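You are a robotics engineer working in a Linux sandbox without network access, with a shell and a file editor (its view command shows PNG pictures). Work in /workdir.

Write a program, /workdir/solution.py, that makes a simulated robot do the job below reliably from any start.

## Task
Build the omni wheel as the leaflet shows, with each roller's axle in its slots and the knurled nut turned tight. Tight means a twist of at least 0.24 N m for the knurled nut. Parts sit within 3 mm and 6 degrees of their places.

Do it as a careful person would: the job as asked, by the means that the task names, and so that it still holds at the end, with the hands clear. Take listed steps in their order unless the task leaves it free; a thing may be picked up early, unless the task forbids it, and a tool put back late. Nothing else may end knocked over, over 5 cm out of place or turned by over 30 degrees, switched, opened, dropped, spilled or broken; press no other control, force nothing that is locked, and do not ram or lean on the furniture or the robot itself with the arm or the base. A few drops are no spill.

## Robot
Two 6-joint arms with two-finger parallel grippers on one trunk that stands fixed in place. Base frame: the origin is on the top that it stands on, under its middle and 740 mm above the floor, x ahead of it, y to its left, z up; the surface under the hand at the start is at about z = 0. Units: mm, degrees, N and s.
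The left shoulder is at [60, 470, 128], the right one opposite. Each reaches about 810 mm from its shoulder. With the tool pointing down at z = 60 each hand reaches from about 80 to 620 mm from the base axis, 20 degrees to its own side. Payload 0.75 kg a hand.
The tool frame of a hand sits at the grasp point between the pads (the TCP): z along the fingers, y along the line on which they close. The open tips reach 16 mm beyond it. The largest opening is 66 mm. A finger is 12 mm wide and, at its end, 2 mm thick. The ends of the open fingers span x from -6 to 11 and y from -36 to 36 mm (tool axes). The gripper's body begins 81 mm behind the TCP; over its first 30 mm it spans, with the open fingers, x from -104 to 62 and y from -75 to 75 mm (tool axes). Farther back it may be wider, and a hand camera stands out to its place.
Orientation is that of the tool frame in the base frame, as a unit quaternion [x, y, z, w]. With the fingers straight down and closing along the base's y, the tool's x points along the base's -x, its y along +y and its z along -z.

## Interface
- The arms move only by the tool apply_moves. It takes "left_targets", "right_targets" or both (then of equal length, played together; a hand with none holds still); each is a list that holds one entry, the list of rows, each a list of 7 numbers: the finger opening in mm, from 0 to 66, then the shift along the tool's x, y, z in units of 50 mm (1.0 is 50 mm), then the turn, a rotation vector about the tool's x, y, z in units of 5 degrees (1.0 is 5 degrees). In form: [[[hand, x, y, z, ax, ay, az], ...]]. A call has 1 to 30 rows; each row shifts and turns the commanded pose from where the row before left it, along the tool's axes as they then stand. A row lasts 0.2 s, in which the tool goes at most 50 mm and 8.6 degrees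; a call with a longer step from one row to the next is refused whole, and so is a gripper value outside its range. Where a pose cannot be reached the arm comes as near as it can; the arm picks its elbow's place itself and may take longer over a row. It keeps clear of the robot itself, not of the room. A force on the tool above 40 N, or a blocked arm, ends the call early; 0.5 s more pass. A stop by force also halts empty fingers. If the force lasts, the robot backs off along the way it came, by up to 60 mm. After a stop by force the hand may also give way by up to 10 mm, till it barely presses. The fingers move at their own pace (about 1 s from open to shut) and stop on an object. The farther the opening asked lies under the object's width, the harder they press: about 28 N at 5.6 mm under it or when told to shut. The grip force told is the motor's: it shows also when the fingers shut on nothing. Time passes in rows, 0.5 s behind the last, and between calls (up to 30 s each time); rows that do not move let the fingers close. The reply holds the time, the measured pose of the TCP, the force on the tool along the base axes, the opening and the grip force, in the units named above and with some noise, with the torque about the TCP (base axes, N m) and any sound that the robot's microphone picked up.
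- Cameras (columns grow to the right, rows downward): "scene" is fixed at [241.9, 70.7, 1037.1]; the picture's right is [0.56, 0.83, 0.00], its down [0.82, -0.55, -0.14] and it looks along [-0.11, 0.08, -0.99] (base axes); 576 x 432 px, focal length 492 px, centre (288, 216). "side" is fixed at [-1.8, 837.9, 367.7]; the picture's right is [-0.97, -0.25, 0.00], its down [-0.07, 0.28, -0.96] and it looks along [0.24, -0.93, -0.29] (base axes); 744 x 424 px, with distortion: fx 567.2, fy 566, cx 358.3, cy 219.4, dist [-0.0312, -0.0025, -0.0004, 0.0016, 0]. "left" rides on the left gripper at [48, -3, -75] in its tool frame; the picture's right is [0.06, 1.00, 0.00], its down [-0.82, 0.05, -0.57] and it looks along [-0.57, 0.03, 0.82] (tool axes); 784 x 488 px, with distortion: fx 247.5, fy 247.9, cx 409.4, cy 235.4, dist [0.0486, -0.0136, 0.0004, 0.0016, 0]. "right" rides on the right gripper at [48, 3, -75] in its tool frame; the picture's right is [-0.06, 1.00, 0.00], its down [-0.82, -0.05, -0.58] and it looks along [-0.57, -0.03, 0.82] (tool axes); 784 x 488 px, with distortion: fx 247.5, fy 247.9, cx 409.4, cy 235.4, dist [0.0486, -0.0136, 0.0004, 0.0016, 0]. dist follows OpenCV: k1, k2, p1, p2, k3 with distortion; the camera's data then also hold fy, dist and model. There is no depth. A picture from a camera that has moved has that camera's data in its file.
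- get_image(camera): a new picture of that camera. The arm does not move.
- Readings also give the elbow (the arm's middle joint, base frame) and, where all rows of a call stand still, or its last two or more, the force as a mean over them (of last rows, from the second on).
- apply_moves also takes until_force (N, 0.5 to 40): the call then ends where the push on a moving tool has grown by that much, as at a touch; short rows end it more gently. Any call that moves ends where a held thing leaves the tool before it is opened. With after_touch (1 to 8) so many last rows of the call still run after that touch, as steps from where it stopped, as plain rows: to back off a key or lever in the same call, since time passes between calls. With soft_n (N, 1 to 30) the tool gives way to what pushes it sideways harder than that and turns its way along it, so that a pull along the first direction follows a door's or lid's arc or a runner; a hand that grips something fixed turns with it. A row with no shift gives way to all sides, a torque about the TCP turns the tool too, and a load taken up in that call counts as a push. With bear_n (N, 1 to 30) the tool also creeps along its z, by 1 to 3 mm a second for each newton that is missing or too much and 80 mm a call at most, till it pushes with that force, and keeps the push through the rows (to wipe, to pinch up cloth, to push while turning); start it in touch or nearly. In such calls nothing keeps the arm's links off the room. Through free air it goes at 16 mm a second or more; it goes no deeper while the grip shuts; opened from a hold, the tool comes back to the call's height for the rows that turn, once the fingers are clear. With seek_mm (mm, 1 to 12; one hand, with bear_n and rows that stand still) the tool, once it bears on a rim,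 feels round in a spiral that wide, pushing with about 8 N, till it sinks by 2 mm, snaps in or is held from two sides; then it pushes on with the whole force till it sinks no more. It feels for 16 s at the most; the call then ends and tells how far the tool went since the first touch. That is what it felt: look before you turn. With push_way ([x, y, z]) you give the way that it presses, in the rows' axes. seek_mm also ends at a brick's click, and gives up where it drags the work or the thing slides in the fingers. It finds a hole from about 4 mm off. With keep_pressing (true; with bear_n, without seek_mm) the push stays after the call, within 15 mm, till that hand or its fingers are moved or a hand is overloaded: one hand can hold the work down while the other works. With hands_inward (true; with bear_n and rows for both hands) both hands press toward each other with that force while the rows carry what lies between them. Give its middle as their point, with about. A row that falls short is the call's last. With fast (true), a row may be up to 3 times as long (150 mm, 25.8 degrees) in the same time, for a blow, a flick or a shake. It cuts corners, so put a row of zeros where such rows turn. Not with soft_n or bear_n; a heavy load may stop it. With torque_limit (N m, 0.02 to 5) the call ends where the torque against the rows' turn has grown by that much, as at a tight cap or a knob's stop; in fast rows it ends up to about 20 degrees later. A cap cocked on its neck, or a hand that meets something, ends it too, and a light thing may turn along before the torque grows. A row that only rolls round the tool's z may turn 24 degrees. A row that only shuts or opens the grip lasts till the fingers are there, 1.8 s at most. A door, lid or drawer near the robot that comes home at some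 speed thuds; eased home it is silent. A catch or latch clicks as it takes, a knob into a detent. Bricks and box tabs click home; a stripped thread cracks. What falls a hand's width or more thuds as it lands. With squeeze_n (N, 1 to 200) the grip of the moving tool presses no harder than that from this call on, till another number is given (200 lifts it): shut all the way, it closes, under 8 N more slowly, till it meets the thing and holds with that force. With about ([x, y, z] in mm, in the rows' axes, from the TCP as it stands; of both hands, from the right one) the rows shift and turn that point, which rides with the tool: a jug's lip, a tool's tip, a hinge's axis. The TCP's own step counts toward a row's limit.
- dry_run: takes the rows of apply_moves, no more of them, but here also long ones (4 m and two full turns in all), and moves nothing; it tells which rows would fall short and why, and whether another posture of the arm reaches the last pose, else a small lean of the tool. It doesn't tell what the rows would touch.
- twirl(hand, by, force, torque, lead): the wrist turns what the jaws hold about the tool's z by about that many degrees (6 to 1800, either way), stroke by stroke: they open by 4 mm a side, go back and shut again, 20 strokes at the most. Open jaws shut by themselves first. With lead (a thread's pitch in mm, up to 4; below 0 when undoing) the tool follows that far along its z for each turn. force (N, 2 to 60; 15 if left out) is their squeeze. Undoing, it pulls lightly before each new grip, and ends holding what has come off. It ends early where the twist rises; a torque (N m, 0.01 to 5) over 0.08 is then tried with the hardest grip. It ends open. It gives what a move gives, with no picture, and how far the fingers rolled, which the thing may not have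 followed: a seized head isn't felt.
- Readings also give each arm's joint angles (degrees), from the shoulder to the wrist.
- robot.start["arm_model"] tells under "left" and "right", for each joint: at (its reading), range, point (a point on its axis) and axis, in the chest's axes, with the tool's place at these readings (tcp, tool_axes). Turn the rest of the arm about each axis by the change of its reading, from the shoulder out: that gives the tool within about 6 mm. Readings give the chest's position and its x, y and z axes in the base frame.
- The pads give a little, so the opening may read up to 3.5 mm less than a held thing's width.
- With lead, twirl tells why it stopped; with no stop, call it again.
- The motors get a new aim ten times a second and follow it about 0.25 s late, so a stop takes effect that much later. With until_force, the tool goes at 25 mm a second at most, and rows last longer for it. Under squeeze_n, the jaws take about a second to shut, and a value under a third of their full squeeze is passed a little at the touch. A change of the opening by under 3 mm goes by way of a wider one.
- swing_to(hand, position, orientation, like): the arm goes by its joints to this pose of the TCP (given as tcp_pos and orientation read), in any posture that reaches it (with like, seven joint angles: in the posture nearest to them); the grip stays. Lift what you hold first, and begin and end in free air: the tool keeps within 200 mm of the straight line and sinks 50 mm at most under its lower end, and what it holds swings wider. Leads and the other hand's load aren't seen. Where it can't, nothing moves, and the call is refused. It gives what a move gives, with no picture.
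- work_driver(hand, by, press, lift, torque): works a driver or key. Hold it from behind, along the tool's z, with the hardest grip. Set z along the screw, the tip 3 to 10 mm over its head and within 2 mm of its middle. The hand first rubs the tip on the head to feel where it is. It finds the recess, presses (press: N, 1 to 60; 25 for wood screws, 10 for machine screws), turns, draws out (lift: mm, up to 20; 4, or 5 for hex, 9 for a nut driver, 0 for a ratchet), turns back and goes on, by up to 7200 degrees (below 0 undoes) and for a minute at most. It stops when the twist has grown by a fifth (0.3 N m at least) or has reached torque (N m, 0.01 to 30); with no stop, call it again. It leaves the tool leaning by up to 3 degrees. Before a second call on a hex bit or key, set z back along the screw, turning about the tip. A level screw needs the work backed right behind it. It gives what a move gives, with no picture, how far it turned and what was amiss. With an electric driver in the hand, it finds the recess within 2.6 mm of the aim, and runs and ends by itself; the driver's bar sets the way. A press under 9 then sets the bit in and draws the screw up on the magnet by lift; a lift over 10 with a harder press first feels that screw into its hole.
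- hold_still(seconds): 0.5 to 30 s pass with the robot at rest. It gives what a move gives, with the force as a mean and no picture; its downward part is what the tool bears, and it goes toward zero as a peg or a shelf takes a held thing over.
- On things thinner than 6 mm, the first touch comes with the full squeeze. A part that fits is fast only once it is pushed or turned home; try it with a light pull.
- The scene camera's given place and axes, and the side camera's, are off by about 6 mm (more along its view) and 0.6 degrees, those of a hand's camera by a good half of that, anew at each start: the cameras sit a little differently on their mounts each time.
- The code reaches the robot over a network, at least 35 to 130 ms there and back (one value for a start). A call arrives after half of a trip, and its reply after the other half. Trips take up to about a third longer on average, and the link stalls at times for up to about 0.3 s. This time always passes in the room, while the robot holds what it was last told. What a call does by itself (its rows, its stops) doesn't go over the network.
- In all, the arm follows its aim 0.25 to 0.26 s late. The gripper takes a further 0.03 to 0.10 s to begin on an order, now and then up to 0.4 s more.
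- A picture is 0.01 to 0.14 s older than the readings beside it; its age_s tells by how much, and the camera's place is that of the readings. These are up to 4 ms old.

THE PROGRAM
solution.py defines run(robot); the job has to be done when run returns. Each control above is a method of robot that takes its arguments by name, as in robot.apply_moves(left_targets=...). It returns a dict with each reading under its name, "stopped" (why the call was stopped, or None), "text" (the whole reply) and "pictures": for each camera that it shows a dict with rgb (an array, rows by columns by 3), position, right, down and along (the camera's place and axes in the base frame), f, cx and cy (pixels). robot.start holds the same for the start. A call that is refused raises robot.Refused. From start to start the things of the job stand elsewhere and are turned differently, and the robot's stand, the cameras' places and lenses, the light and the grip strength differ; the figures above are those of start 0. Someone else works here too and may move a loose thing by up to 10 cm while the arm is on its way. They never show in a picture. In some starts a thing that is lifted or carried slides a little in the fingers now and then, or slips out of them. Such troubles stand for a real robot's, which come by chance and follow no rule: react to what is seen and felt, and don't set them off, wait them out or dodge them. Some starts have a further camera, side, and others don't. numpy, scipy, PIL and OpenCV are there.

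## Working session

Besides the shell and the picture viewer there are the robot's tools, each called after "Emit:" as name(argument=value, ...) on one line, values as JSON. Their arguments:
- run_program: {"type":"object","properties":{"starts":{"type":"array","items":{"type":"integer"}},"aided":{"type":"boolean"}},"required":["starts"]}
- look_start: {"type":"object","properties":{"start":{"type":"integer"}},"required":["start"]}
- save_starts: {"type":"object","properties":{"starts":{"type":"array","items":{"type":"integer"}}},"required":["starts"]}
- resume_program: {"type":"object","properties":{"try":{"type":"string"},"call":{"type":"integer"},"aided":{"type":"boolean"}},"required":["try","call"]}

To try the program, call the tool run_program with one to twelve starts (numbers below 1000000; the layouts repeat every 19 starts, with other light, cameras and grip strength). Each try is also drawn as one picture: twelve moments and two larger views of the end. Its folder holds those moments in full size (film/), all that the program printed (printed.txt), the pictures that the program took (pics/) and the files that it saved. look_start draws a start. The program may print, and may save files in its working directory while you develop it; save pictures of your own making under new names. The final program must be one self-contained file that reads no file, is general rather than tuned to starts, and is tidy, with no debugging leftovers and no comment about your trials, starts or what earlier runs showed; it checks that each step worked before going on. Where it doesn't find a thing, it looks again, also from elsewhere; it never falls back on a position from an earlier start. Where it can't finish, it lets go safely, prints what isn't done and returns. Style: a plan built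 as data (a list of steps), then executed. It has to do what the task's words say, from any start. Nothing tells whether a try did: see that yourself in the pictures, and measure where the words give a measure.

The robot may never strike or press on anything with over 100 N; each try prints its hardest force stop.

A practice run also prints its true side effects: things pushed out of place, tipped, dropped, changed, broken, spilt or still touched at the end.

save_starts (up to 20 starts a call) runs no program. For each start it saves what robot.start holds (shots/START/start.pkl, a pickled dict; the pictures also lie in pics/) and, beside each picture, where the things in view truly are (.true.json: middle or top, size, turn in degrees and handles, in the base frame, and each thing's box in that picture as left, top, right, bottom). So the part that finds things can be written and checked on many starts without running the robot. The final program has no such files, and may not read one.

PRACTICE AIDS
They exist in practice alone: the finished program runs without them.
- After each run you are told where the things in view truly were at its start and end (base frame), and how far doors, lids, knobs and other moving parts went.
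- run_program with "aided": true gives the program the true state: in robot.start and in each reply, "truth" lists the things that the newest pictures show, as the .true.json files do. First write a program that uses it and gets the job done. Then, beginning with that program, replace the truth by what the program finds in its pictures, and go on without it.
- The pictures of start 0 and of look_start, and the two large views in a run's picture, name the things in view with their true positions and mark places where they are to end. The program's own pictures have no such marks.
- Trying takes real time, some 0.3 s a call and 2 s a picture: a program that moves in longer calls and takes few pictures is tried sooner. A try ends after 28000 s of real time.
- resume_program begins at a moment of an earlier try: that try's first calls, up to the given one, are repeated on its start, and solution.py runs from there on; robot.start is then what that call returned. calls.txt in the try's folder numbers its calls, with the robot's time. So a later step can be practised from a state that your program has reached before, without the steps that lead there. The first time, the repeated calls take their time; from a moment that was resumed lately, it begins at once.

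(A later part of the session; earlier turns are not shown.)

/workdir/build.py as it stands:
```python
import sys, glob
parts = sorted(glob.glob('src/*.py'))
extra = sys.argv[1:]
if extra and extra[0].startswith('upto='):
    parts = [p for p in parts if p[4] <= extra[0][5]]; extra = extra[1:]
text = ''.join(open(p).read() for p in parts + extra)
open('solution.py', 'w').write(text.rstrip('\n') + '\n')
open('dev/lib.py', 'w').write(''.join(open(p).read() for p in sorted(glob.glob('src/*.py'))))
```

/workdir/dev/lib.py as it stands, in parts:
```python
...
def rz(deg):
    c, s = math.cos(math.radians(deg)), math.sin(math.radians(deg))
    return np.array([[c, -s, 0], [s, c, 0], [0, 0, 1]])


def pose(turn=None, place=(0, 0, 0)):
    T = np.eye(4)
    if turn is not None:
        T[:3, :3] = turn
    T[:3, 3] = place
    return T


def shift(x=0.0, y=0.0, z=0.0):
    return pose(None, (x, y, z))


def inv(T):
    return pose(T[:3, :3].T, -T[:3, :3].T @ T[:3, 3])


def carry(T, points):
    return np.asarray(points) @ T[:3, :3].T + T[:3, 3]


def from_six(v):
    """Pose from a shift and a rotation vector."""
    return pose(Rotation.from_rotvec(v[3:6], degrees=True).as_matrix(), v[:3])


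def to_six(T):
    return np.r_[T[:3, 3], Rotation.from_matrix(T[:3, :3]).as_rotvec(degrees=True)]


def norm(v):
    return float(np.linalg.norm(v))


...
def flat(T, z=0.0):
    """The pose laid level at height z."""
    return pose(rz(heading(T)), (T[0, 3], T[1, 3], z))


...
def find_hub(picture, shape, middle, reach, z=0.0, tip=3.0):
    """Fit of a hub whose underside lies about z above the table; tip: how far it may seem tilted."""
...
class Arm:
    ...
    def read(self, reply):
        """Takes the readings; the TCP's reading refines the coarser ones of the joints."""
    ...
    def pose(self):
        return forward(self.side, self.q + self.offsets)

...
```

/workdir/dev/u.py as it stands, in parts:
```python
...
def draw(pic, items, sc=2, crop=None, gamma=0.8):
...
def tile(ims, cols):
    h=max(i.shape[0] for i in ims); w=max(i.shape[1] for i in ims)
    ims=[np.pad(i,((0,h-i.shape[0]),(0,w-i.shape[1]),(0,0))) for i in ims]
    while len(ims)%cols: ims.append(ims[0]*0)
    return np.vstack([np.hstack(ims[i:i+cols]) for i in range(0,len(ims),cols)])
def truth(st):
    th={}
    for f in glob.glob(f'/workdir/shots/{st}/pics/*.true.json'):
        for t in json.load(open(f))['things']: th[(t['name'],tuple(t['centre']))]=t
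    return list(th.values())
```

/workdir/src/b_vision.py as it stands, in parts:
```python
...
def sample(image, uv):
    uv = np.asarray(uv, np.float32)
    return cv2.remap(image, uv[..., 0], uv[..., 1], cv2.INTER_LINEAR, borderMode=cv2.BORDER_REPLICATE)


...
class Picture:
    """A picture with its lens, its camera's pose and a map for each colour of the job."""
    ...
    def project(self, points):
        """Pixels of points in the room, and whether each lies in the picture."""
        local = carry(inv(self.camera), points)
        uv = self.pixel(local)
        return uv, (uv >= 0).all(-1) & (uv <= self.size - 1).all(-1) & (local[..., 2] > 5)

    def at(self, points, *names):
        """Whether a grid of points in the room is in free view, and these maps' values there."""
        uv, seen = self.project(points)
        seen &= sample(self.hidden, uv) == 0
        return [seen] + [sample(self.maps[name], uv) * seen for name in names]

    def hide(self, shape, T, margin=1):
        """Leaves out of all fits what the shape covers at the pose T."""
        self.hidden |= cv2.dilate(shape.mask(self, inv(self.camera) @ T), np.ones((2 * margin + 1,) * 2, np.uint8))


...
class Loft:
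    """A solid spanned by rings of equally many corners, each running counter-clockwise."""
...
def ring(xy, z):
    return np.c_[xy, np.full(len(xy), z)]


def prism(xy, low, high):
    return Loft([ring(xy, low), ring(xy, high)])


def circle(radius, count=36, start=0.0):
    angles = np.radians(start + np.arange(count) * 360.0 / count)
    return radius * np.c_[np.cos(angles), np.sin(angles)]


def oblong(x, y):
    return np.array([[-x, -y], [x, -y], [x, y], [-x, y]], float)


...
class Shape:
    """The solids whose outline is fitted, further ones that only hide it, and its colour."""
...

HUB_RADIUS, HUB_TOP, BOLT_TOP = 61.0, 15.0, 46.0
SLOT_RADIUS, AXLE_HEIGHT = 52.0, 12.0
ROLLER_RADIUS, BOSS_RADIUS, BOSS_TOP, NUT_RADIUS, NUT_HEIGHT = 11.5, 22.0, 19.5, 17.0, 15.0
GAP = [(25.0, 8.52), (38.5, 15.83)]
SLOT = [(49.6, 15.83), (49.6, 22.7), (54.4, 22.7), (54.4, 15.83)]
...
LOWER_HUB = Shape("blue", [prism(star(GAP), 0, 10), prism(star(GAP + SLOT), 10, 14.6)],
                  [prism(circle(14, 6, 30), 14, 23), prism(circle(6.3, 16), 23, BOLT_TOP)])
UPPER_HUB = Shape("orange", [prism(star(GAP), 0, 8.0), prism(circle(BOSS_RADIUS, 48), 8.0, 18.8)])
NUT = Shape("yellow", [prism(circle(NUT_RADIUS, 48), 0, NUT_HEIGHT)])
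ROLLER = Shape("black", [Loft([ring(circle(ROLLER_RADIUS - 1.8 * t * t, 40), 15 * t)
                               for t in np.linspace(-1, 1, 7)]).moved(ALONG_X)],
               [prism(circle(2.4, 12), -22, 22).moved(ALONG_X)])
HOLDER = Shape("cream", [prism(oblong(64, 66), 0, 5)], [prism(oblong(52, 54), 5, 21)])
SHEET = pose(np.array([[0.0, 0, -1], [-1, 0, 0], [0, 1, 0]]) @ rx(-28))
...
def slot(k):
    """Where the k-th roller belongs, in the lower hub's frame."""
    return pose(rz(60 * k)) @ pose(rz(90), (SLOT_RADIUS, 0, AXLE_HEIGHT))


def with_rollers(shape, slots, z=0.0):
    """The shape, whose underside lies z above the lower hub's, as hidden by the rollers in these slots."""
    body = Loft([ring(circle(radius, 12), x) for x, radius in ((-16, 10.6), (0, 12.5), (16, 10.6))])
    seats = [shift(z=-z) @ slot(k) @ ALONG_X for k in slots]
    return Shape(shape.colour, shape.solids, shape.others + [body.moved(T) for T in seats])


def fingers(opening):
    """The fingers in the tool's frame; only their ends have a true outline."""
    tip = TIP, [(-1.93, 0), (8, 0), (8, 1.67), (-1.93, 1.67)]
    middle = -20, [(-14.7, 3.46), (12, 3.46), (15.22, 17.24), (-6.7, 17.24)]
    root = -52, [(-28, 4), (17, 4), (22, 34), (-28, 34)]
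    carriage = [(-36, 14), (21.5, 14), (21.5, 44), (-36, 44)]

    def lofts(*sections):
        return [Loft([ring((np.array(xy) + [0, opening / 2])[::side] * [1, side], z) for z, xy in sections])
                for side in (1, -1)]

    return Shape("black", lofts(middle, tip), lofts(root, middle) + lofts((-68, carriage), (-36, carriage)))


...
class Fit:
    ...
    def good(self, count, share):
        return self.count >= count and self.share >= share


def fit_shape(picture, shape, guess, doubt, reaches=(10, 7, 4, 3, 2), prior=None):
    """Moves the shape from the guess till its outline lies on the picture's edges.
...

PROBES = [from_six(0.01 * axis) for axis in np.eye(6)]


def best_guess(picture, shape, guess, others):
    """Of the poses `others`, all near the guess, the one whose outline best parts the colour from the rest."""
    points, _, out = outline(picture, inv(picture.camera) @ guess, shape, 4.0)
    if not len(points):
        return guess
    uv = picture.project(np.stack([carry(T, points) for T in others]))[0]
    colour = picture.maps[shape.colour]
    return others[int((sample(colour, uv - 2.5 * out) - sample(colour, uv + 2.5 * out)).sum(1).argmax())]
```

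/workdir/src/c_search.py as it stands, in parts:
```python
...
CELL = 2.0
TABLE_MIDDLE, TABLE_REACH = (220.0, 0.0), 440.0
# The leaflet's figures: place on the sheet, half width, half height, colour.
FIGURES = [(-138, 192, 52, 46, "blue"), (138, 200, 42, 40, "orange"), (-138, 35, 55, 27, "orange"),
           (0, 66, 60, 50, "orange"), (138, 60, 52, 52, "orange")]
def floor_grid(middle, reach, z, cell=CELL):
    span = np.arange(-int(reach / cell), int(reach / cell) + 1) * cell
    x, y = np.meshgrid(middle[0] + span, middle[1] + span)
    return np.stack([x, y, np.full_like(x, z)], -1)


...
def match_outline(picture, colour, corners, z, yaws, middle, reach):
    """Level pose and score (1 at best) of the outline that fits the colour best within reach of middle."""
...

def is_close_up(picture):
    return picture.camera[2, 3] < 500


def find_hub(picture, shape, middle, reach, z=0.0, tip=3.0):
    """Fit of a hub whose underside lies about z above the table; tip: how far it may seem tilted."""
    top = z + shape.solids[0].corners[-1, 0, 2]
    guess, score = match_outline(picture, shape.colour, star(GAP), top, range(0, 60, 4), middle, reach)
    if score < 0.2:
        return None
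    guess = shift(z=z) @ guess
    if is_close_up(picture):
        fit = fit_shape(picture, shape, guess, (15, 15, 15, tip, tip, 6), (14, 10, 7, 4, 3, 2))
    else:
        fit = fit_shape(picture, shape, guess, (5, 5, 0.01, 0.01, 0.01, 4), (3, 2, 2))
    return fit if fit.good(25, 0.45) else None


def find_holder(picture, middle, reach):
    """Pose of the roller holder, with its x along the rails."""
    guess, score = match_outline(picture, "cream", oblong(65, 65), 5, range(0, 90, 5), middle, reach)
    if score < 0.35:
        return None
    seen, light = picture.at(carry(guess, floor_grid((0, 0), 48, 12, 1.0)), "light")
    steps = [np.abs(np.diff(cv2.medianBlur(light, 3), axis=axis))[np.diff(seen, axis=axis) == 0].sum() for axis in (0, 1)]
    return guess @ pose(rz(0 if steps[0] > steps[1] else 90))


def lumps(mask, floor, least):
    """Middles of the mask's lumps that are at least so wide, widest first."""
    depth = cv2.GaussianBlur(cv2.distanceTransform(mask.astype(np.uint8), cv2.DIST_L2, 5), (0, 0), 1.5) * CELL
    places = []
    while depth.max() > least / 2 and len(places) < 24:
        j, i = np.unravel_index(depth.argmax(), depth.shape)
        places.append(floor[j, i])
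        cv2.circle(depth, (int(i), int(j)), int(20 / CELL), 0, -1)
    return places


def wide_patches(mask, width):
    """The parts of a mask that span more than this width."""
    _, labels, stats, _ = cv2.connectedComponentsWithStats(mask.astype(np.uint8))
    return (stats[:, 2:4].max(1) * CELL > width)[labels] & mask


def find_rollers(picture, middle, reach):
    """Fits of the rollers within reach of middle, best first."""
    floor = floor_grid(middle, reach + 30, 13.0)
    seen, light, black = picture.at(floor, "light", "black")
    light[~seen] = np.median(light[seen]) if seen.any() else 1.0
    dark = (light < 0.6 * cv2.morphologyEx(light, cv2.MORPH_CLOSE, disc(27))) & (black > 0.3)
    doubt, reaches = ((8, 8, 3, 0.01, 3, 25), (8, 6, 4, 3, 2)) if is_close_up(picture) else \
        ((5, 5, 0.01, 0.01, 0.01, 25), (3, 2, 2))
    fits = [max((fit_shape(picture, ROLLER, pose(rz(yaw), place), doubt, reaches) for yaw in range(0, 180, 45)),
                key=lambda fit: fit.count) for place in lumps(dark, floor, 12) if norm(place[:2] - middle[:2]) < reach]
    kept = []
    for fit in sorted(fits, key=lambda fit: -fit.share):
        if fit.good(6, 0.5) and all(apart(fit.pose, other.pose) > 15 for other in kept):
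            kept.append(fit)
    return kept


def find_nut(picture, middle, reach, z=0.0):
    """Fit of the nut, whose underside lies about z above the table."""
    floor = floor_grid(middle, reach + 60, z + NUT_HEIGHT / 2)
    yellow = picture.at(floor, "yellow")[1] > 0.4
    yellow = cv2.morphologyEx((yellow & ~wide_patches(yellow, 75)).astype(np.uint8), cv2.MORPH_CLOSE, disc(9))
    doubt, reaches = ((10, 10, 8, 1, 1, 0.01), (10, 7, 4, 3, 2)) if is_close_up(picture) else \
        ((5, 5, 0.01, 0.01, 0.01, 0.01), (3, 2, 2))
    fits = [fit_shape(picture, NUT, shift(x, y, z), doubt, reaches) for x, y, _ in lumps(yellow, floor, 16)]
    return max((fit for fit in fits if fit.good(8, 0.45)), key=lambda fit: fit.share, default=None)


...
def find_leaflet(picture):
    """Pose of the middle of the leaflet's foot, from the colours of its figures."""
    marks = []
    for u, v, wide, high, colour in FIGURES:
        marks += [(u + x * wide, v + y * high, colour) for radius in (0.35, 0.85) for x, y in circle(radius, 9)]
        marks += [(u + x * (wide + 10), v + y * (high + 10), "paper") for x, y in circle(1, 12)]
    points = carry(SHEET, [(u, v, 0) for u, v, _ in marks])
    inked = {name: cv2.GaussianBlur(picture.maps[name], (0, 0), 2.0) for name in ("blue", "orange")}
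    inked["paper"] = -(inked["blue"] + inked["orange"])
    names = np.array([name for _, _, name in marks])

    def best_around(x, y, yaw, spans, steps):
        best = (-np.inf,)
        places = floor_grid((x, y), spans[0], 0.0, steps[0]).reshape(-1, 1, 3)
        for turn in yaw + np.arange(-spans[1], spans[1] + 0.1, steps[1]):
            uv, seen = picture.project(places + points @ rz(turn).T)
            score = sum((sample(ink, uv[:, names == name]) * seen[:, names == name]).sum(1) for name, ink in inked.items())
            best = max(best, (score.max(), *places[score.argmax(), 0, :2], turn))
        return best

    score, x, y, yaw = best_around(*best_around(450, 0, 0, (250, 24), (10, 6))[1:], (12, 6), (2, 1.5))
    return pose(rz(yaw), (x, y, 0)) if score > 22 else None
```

View /workdir/v/a.png

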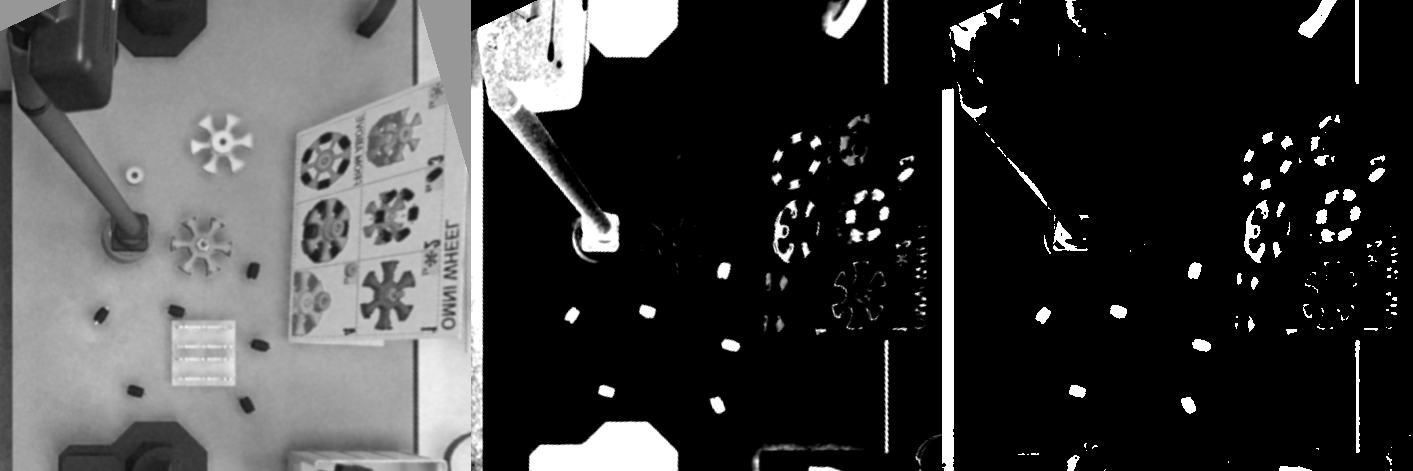

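```bash
cd /workdir && grep -h -o "[a-z].*torque[^\]]*" runs/017_start4/printed.txt | head -3 | cut -c1-250; sed -n 1,30p runs/017_start4/printed.txt | cut -c1-200; cd dev && cat > tnut.py <<'EOF'
from u import *
E=[]
for r in ('012','017','022'):
    for e in pickle.load(open(f'../runs/{r}_start4/log.pkl','rb')):
        if e[1]!='side' and e[7]: E.append((r,)+tuple(e))
ims=[]
for r,tag,cam,data,T,mount,op,extra,th in E:
    n=[t for t in th if t['name']=='knurled nut']
    if not n or n[0]['centre'][2]<40 or n[0]['centre'][2]>56 or (r=='022' and tag!='hard'): continue
    p=Picture(data,T@mount); p.hide(fingers(op),T)
    w=find_hub(p,with_rollers(UPPER_HUB,range(6),16),T[:2,3],20,16)
    if not w: print(r,tag,'no wheel'); continue
    out=[]
    for rad,c in ((17,0.01),(17,1),(16.6,1),(16.3,0.01)):
        N=Shape('yellow',[Loft([ring(circle(rad-c,48),0),ring(circle(rad,48),c),ring(circle(rad,48),15-c),ring(circle(rad-c,48),15)])])
        f=fit_shape(p,N,flat(w.pose,n[0]['centre'][2]-7.5),(3,3,5,.3,.3,.01),(7,4,3,2))
        out.append('%s %d'%(f.pose[:3,3]-w.pose[:3,3]+[0,0,16+7.5],f.count))
        if rad==16.6 and len(ims)<4 and tag in('turn','hard'): ims.append(draw(p,[(N,f.pose)],4,(330,80,490,240),.7))
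    print(r,tag,n[0]['centre'][2],'wheel z %.1f'%w.pose[2,3],w.count,round(w.share,2),' | '.join(out))
cv2.imwrite('../v/a.png',tile(ims,2))
L=pickle.load(open('../runs/010_start4/log.pkl','rb'))
k=0
for e in L:
    if e[0]!='after': continue
    p=Picture(e[2],e[3]@e[4]); p.hide(fingers(e[5]),e[3])
    h=fit_shape(p,with_rollers(LOWER_HUB,range(6)),e[6][1],(3,3,2,1,1,3))
    for j in range(k+1):
        S=h.pose@slot(j); f=fit_shape(p,ROLLER,S,(2,2,3,.01,4,4),(5,4,3,2))
        print(k,j,h.count,f.count,round(f.share,2),to_six(inv(S)@f.pose),f.spread)
    k+=1
EOF
python3 tnut.py
```

```text
turn 450 [ -4.8   -9.16 -11.3 ] -109.7 tilt 0.4 [-0.2  0.6 -0.3] -0.01 32.4 stopped in row 4 (right hand): the torque 
stopped in row 4 (right hand): the torque 
touch 361 [ 0.25 -0.86 -2.83] 4.0 tilt 0.2 [4.5 5.7 1.1] 0.04 32.0 None lead [ 0.35 -1.45 -0.19 -0.16 -0.3   0.65]
     [([323.0, 5.0, 23.0], 22.0, 0), ([322.0, 5.0, 26.0], -38.0, 0), ([323.0, 5.0, 53.0], 104.0, 0)]
     wheel [336.48  -2.74  16.76] 21.1 249 0.94 [-0.04 -0.08 47.11]
press 362 [ 0.35 -0.84 -3.17] 4.2 tilt 0.3 [ 5.3  6.9 17.3] -0.01 32.0 None lead [ 0.29  1.17  0.5   0.05 -0.14  0.45]
turn 365 [ 0.15 -1.94 -4.18] 149.4 tilt 0.4 [ 4.1  4.9 19.9] 0.12 32.0 None lead [ 0.33  1.24  0.17  0.04 -0.06  1.05]
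     [([323.0, 5.0, 23.0], 22.0, 0), ([322.0, 5.0, 26.0], -37.0, 0), ([323.0, 5.0, 52.0], -41.0, 0)]
     wheel [336.03  -3.41  16.48] 21.3 232 0.86 [ 0.58 -0.29 46.04]
ease 366 [ 0.05 -1.83 -3.97] 150.2 tilt 0.4 [3.8 5.2 3.3] 0.0 32.0 None lead [ 0.31 -1.3  -0.68  0.06 -0.02  0.25]
back 370 [-0.74 -0.19 -2.97] -149.3 tilt 0.2 [1.4 2.7 0.4] 0.01 44.0 None lead [ 0.16 -1.28 -0.53  0.04  0.08 -0.45]
shut 372 [-1.65 -0.9  -5.02] -150.2 tilt 0.2 [4.3 6.9 0.9] 0.01 32.0 None lead [ 0.01 -1.53 -0.71  0.07  0.28  0.24]
press 374 [-1.46 -1.32 -5.45] -150.2 tilt 0.3 [ 3.4  4.6 18. ] 0.0 32.0 None lead [ 0.09  1.03  0.07 -0.04  0.26  0.24]
turn 377 [-1.16 -2.67 -7.1 ] 149.3 tilt 0.8 [-0.2 -0.7 13.2] 0.06 32.0 None lead [ 0.22  0.77  0.21 -0.13 -0.12  0.94]
     [([321.0, 5.0, 23.0], 22.0, 0), ([321.0, 5.0, 26.0], -38.0, 0), ([321.0, 5.0, 51.0], 20.0, 0)]
     wheel [334.65  -3.82  16.43] 21.0 242 0.87 [ 1.01  0.1  43.16]
ease 379 [-1.26 -2.67 -6.9 ] 149.8 tilt 0.8 [ 2.   1.6 -0.2] 0.01 32.0 None lead [ 0.21 -1.79 -0.61 -0.13 -0.14  0.44]
back 383 [-0.46 -0.76 -4.06] -149.2 tilt 0.3 [4.9 6.7 0.9] 0.02 44.0 None lead [ 0.15 -1.76 -0.1  -0.05 -0.19 -0.36]
shut 385 [-1.27 -1.93 -6.76] -149.7 tilt 0.3 [ 8.  12.8  3.4] -0.02 32.0 None lead [ 0.2  -2.16 -0.06 -0.15 -0.16  0.21]
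press 386 [-1.28 -2.07 -6.98] -149.6 tilt 0.1 [ 7.6 11.4 15.2] 0.02 32.0 None lead [ 0.13  0.83 -0.03  0.06  0.65  0.11]
turn 390 [-2.07 -3.18 -8.8 ] 149.3 tilt 0.4 [-1.  -4.   8.7] 0.07 32.0 None lead [ 0.12  0.69 -0.15  0.06  0.45  0.81]
     [([320.0, 3.0, 23.0], 21.0, 0), ([320.0, 3.0, 26.0], -39.0, 0), ([320.0, 3.0, 49.0], 81.0, 0)]
     wheel [333.99  -5.21  16.28] 19.8 232 0.85 [-0.06 -0.11 41.62]
ease 391 [-2.07 -3.19 -8.62] 149.8 tilt 0.3 [3.7 5.5 0.1] 0.02 32.0 None lead [ 0.15 -1.87 -0.96 -0.03  0.44  0.31]
back 395 [-1.96 -3.29 -6.29] -149.4 tilt 0.4 [ 1.6  2.4 -1.6] 0.0 44.0 None lead [ 0.13 -1.75 -0.72  0.06  0.08 -0.29]
shut 397 [-1.96 -3.2  -6.11] -149.8 tilt 0.3 [ 4.3  7.2 -0.3] -0.01 32.0 None lead [ 0.13 -2.17 -0.24  0.09 -0.28  0.06]
press 398 [-1.87 -3.27 -6.27] -149.8 tilt 0.1 [-0.6  1.1 10.4] 0.07 32.0 None lead [0.11 0.66 0.08 0.18 0.25 0.06]
turn 402 [-2.58 -3.68 -7.83] 149.0 tilt 0.3 [ 0.8 -0.9  9.2] 0.02 32.0 None lead [ 0.13  0.56 -0.04 -0.01  0.23  1.06]
     [([320.0, 2.0, 23.0], 20.0, 0), ([320.0, 3.0, 26.0], -40.0, 0), ([320.0, 2.0, 48.0], 142.0, 0)]
     wheel [333.49  -5.97  16.38] 19.1 234 0.88 [-0.44 -0.06 42.49]
ease 403 [-2.78 -3.89 -7.56] 149.7 tilt 0.4 [-3.2 -6.1 -0.1] -0.05 32.0 None lead [ 0.16 -2.02 -0.8  -0.1   0.08  0.36]
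back 407 [-1.98 -2.99 -5.72] -149.2 tilt 0.1 [ 2.8  5.2 -1.1] -0.02 44.0 None lead [ 0.15 -1.92 -0.62 -0.01  0.16 -0.44]
012 hover 56.0 wheel z 16.8 244 0.87 [ 0.92 -0.5  53.43] 57 | [ 0.48 -1.38 55.63] 58 | [-0.05 -2.25 57.44] 57 | [-0.01 -1.95 56.51] 55
017 touch 53.0 wheel z 16.7 256 0.9 [ 0.3   0.63 51.  ] 67 | [-0.13 -0.21 53.13] 64 | [-0.64 -1.11 54.99] 64 | [-0.61 -0.94 54.26] 66
017 turn 52.0 wheel z 16.5 247 0.88 [ 0.41 -1.17 49.74] 63 | [ 0.28 -0.19 51.85] 63 | [ 0.2   0.83 53.67] 63 | [ 0.28  0.63 52.89] 62
017 turn 51.0 wheel z 16.4 251 0.87 [ 0.31 -1.14 48.32] 64 | [ 0.26 -0.1  50.56] 64 | [ 0.2   0.92 52.32] 65 | [ 0.19  0.67 51.49] 65
017 turn 49.0 wheel z 16.3 251 0.89 [ 0.36 -0.98 47.17] 63 | [ 0.25  0.13 49.44] 63 | [ 0.16  1.15 51.18] 63 | [ 0.21  0.8  50.19] 62
017 turn 48.0 wheel z 16.4 247 0.89 [ 0.35 -1.2  45.4 ] 64 | [ 0.24 -0.12 47.69] 65 | [ 0.14  0.92 49.52] 64 | [ 0.18  0.67 48.69] 66
017 turn 46.0 wheel z 16.7 241 0.89 [ 0.33 -1.08 44.19] 67 | [ 0.25 -0.1  46.34] 66 | [ 0.18  0.98 48.17] 67 | [ 0.19  0.77 47.39] 67
017 turn 45.0 wheel z 16.5 242 0.89 [ 0.46 -1.21 42.64] 61 | [ 0.37 -0.28 44.68] 63 | [ 0.26  0.82 46.58] 60 | [ 0.29  0.5  45.68] 62
017 turn 44.0 wheel z 16.5 237 0.9 [ 0.33 -1.08 41.27] 64 | [ 0.17 -0.08 43.4 ] 65 | [ 0.11  0.91 45.13] 65 | [ 0.21  0.72 44.39] 60
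017 turn 44.0 wheel z 16.7 223 0.81 [ 0.87 -0.32 43.39] 48 | [ 0.05 -0.2  43.42] 50 | [ 1.15 -0.34 45.32] 48 | [ 2.38 -0.39 46.24] 45
017 rest 44.0 wheel z 16.7 228 0.84 [-0.75 -0.13 41.45] 53 | [ 0.27 -0.28 43.67] 54 | [ 1.25 -0.34 45.43] 52 | [ 1.19 -0.27 44.81] 55
022 hard 44.0 wheel z 16.7 247 0.84 [ 0.53 -0.6  41.56] 65 | [ 0.19 -0.11 43.28] 63 | [-0.49  0.69 45.15] 62 | [-0.55  0.8  44.77] 66
0 0 284 57 0.88 [-0.81  0.11 -0.36  0.    0.05  0.21] [0.15 0.04 0.34 0.01 1.66 0.29]
1 0 274 38 0.72 [-1.41 -0.47 -0.75  0.   -1.17  1.31] [0.35 0.28 0.58 0.01 2.43 1.24]
1 1 274 49 0.75 [-0.14 -0.32 -0.21  0.   -0.62 -0.17] [0.17 0.04 0.4  0.01 2.   0.34]
2 0 265 66 0.76 [-1.05 -0.11 -0.37 -0.    0.15  0.31] [0.16 0.09 0.26 0.01 1.22 0.41]
2 1 265 84 0.94 [-0.3  -0.19 -0.7   0.    0.26  0.1 ] [0.08 0.03 0.26 0.01 0.62 0.18]
2 2 265 55 0.85 [ 0.24  0.08 -0.58 -0.    1.54  0.39] [0.16 0.04 0.37 0.01 1.94 0.32]
3 0 264 40 0.65 [-0.64  0.15  0.46 -0.    0.36  0.23] [0.18 0.45 0.52 0.01 1.43 1.1 ]
3 1 264 64 0.71 [-0.04 -0.35  0.11  0.    0.25  0.36] [0.2  0.12 0.33 0.01 1.19 0.43]
3 2 264 80 0.87 [-0.46  0.16 -0.79 -0.   -1.43 -0.06] [0.07 0.03 0.24 0.01 0.62 0.18]
3 3 264 57 0.86 [ 0.83  0.33 -1.05 -0.   -0.03  0.33] [0.16 0.04 0.34 0.01 1.71 0.28]
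4 0 288 0 0.0 [0. 0. 0. 0. 0. 0.] [inf inf inf inf inf inf]
4 1 288 39 0.54 [-0.11 -0.75 -0.15  0.   -0.61  0.54] [0.2  0.46 0.56 0.01 1.21 0.93]
4 2 288 58 0.67 [-0.77 -0.26 -0.56 -0.    0.92 -0.16] [0.15 0.1  0.28 0.01 1.37 0.49]
4 3 288 68 0.77 [-0.1   0.4  -0.65 -0.   -1.45 -0.08] [0.08 0.03 0.29 0.01 0.89 0.2 ]
4 4 288 0 0.0 [0. 0. 0. 0. 0. 0.] [inf inf inf inf inf inf]
5 0 265 78 0.95 [-0.4   0.22 -0.92  0.    1.31  0.29] [0.06 0.03 0.25 0.01 0.49 0.2 ]
5 1 265 44 0.61 [ 0.19 -0.25  0.2   0.    0.42 -0.12] [0.28 0.14 0.46 0.01 1.19 0.48]
5 2 265 52 0.66 [ 0.22 -0.46 -0.21 -0.    2.5  -1.53] [0.16 0.26 0.33 0.01 1.3  0.94]
5 3 265 0 0.0 [0. 0. 0. 0. 0. 0.] [inf inf inf inf inf inf]
5 4 265 0 0.0 [0. 0. 0. 0. 0. 0.] [inf inf inf inf inf inf]
5 5 265 54 0.81 [ 0.26 -0.4  -0.62 -0.   -1.1   0.1 ] [0.16 0.04 0.36 0.01 1.79 0.31]
```

View /workdir/v/a.png

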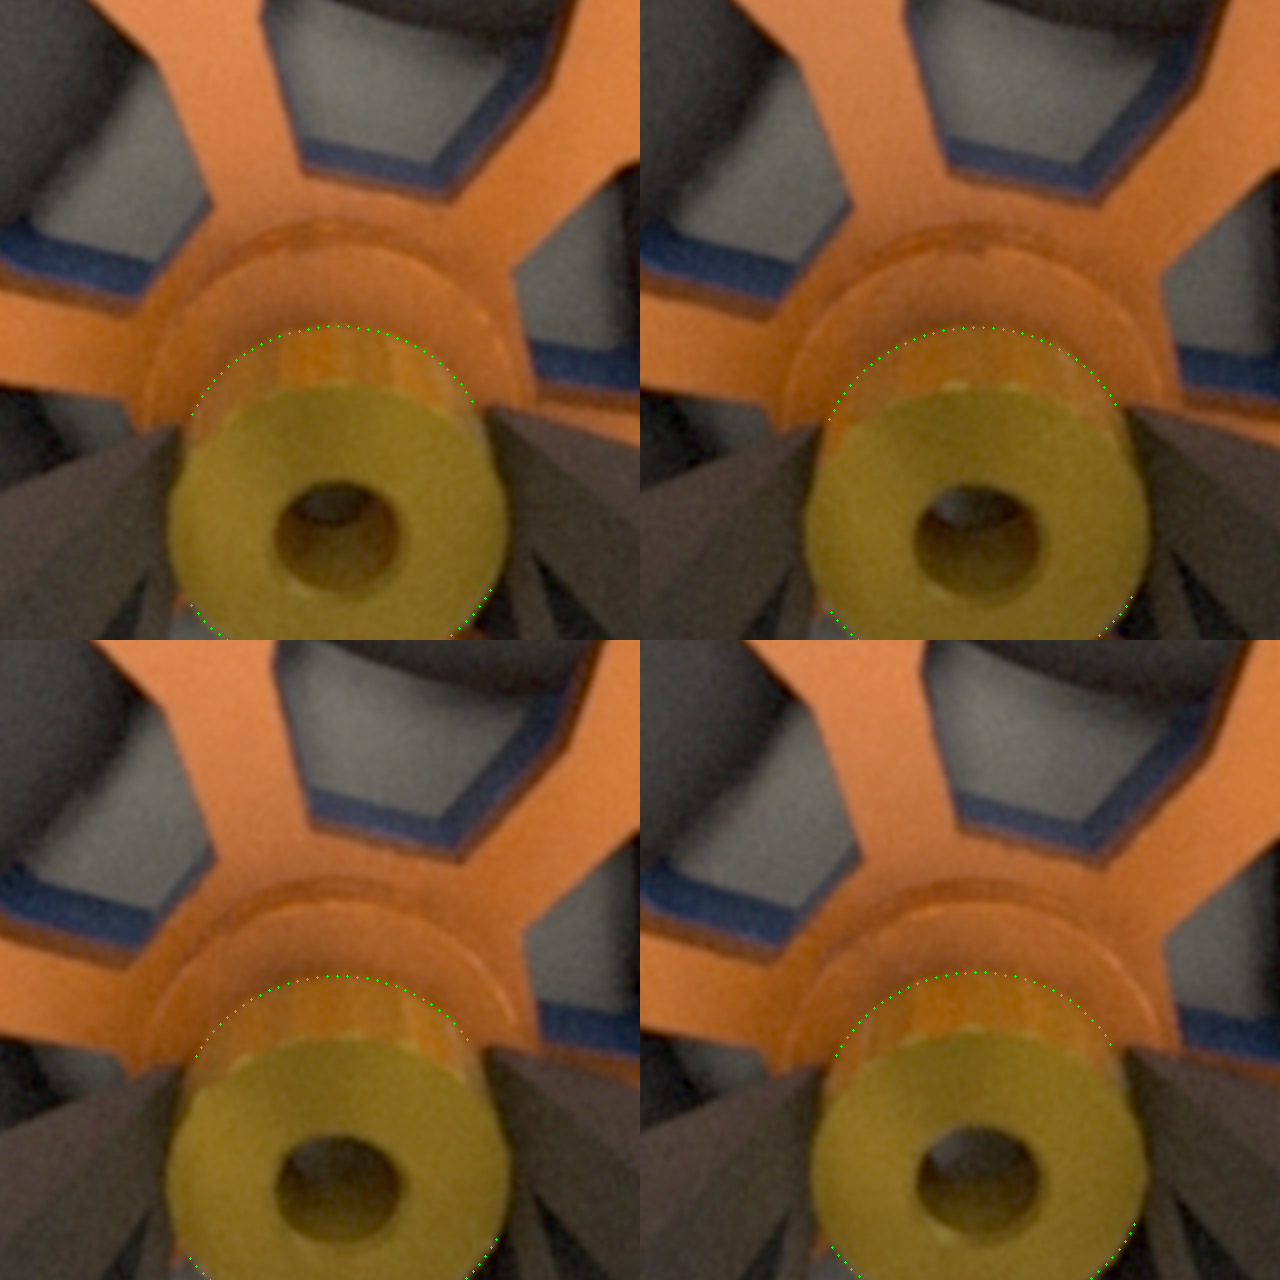

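```bash
cd /workdir && python3 - <<'EOF'
s=open('src/b_vision.py').read()
s=s.replace('''NUT = Shape("yellow", [prism(circle(NUT_RADIUS, 48), 0, NUT_HEIGHT)])''','''NUT = Shape("yellow", [Loft([ring(circle(NUT_RADIUS - bevel, 48), z)
                             for bevel, z in ((1, 0), (0, 1), (0, NUT_HEIGHT - 1), (1, NUT_HEIGHT))])])''')
s=s.replace('''HUB_RADIUS, HUB_TOP, BOLT_TOP = 61.0, 15.0, 46.0
SLOT_RADIUS, AXLE_HEIGHT = 52.0, 12.0
ROLLER_RADIUS, BOSS_RADIUS, BOSS_TOP, NUT_RADIUS, NUT_HEIGHT = 11.5, 22.0, 19.5, 17.0, 15.0
''','''HUB_RADIUS, BOSS_RADIUS, NUT_RADIUS, NUT_HEIGHT, ROLLER_RADIUS, SLOT_RADIUS = 61.0, 22.0, 17.0, 15.0, 11.5, 52.0
# Heights in the built wheel: the axles, the undersides of the upper hub and of the nut, the bolt's end.
AXLE_HEIGHT, UPPER_SEAT, NUT_SEAT, BOLT_TOP = 12.0, 16.0, 36.0, 46.0
''')
s=s.replace('''def fingers(opening):''','''WHEEL = with_rollers(UPPER_HUB, range(6), UPPER_SEAT)


def fingers(opening):''')
s=s.replace('''PROBES = [from_six(0.01 * axis) for axis in np.eye(6)]
''','''PROBES = [from_six(0.01 * axis) for axis in np.eye(6)]


def fit_near(picture, shape, guess, doubt, slack):
    """Fits an outline that lies within slack of the guess; from afar, height and tilt are taken as guessed."""
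    distance = norm(picture.camera[:3, 3] - guess[:3, 3])
    if distance > 450:
        doubt = np.array(doubt) * [1, 1, 0, 0, 0, 1] + 0.01
    reach = float(np.clip(slack * picture.focal[0] / distance, 3, 14))
    return fit_shape(picture, shape, guess, doubt, np.round(np.geomspace(reach, 2, 2 + int(reach ** 0.5))))
''')
open('src/b_vision.py','w').write(s)

s=open('src/c_search.py').read()
s=s.replace('''def is_close_up(picture):
    return picture.camera[2, 3] < 500


''','')
s=s.replace('''    guess = shift(z=z) @ guess
    if is_close_up(picture):
        fit = fit_shape(picture, shape, guess, (15, 15, 15, tip, tip, 6), (14, 10, 7, 4, 3, 2))
    else:
        fit = fit_shape(picture, shape, guess, (5, 5, 0.01, 0.01, 0.01, 4), (3, 2, 2))
    return fit if fit.good(25, 0.45) else None
''','''    fit = fit_near(picture, shape, shift(z=z) @ guess, (15, 15, 15, 6, 6, 6), 9)
    return fit if fit.good(30, 0.5) else None
''').replace('''reach, z=0.0, tip=3.0):
    """Fit of a hub whose underside lies about z above the table; tip: how far it may seem tilted."""''','''reach, z=0.0):
    """Fit of a hub whose underside lies about z above the table."""''')
i=s.index('def find_holder'); j=s.index('def lumps')
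s=s[:i]+'''def find_holder(picture, middle, reach):
    """Fit of the roller holder, with its x along the rails."""
    guess, score = match_outline(picture, "cream", oblong(65, 65), 5, range(0, 90, 5), middle, reach)
    if score < 0.3:
        return None
    seen, light = picture.at(carry(guess, floor_grid((0, 0), 48, 12, 1.0)), "light")
    across, along = (np.abs(np.diff(cv2.medianBlur(light, 3), axis=axis))[~np.diff(seen, axis=axis)].sum()
                     for axis in (0, 1))
    fit = fit_near(picture, HOLDER, guess @ pose(rz(0 if across > along else 90)), (6, 6, 3, 0.5, 0.5, 4), 7)
    return fit if fit.good(30, 0.45) else None


'''+s[j:]
s=s.replace('len(places) < 24','len(places) < 40')
i=s.index('    doubt, reaches = ((8, 8, 3'); j=s.index('    kept = []')
s=s[:i]+'''    fits = [max((fit_near(picture, ROLLER, pose(rz(yaw), place), (8, 8, 4, 0.01, 4, 25), 5) for yaw in range(0, 180, 45)),
                key=lambda fit: fit.count) for place in lumps(dark & ~wide_patches(dark, 150), floor, 12)]
'''+s[j:]
i=s.index('    doubt, reaches = ((10, 10, 8'); j=s.index('    return max((fit for fit in fits if fit.good(8')
s=s[:i]+'''    fits = [fit_near(picture, NUT, shift(x, y, z), (10, 10, 8, 2, 2, 0.01), 6) for x, y, _ in lumps(yellow, floor, 16)]
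'''+s[j:]
s=s.replace('TABLE_MIDDLE, TABLE_REACH = (220.0, 0.0), 440.0','TABLE_MIDDLE, TABLE_REACH = (260.0, 0.0), 460.0')
s=s.replace('return pose(rz(yaw), (x, y, 0)) if score > 22 else None','return pose(rz(yaw), (x, y, 0)) if score > 22 else None')
open('src/c_search.py','w').write(s)
EOF
python3 build.py; cd dev; cat > leaf2.py <<'EOF'
from u import *
ims=[]
for st in (20,24,25,31):
    L=pickle.load(open(f'../runs/023_start{st}/log.pkl','rb')); th=L[0][7]+truth(st%19)
    p=Picture(L[0][2]); lf=find_leaflet(p)
    u,v=np.meshgrid(np.arange(-240,240,.6),np.arange(320,-40,-.6))
    uv,_=p.project(carry(lf@SHEET,np.stack([u,v,0*u],-1)))
    im=sample(p.image,uv)[...,::-1].clip(0,255).astype(np.uint8).copy()
    f=lambda a,b:(int((a+240)/.6),int((320-b)/.6))
    cv2.rectangle(im,f(-210,0),f(210,297),(0,0,255),1)
    for a,b,w,h,c in FIGURES: cv2.ellipse(im,f(a,b),(int(w/.6),int(h/.6)),0,0,360,(0,255,0),1)
    ims.append(im)
cv2.imwrite('../v/a.png',tile(ims,2))
EOF
python3 leaf2.py
```

```text
(no output)
```

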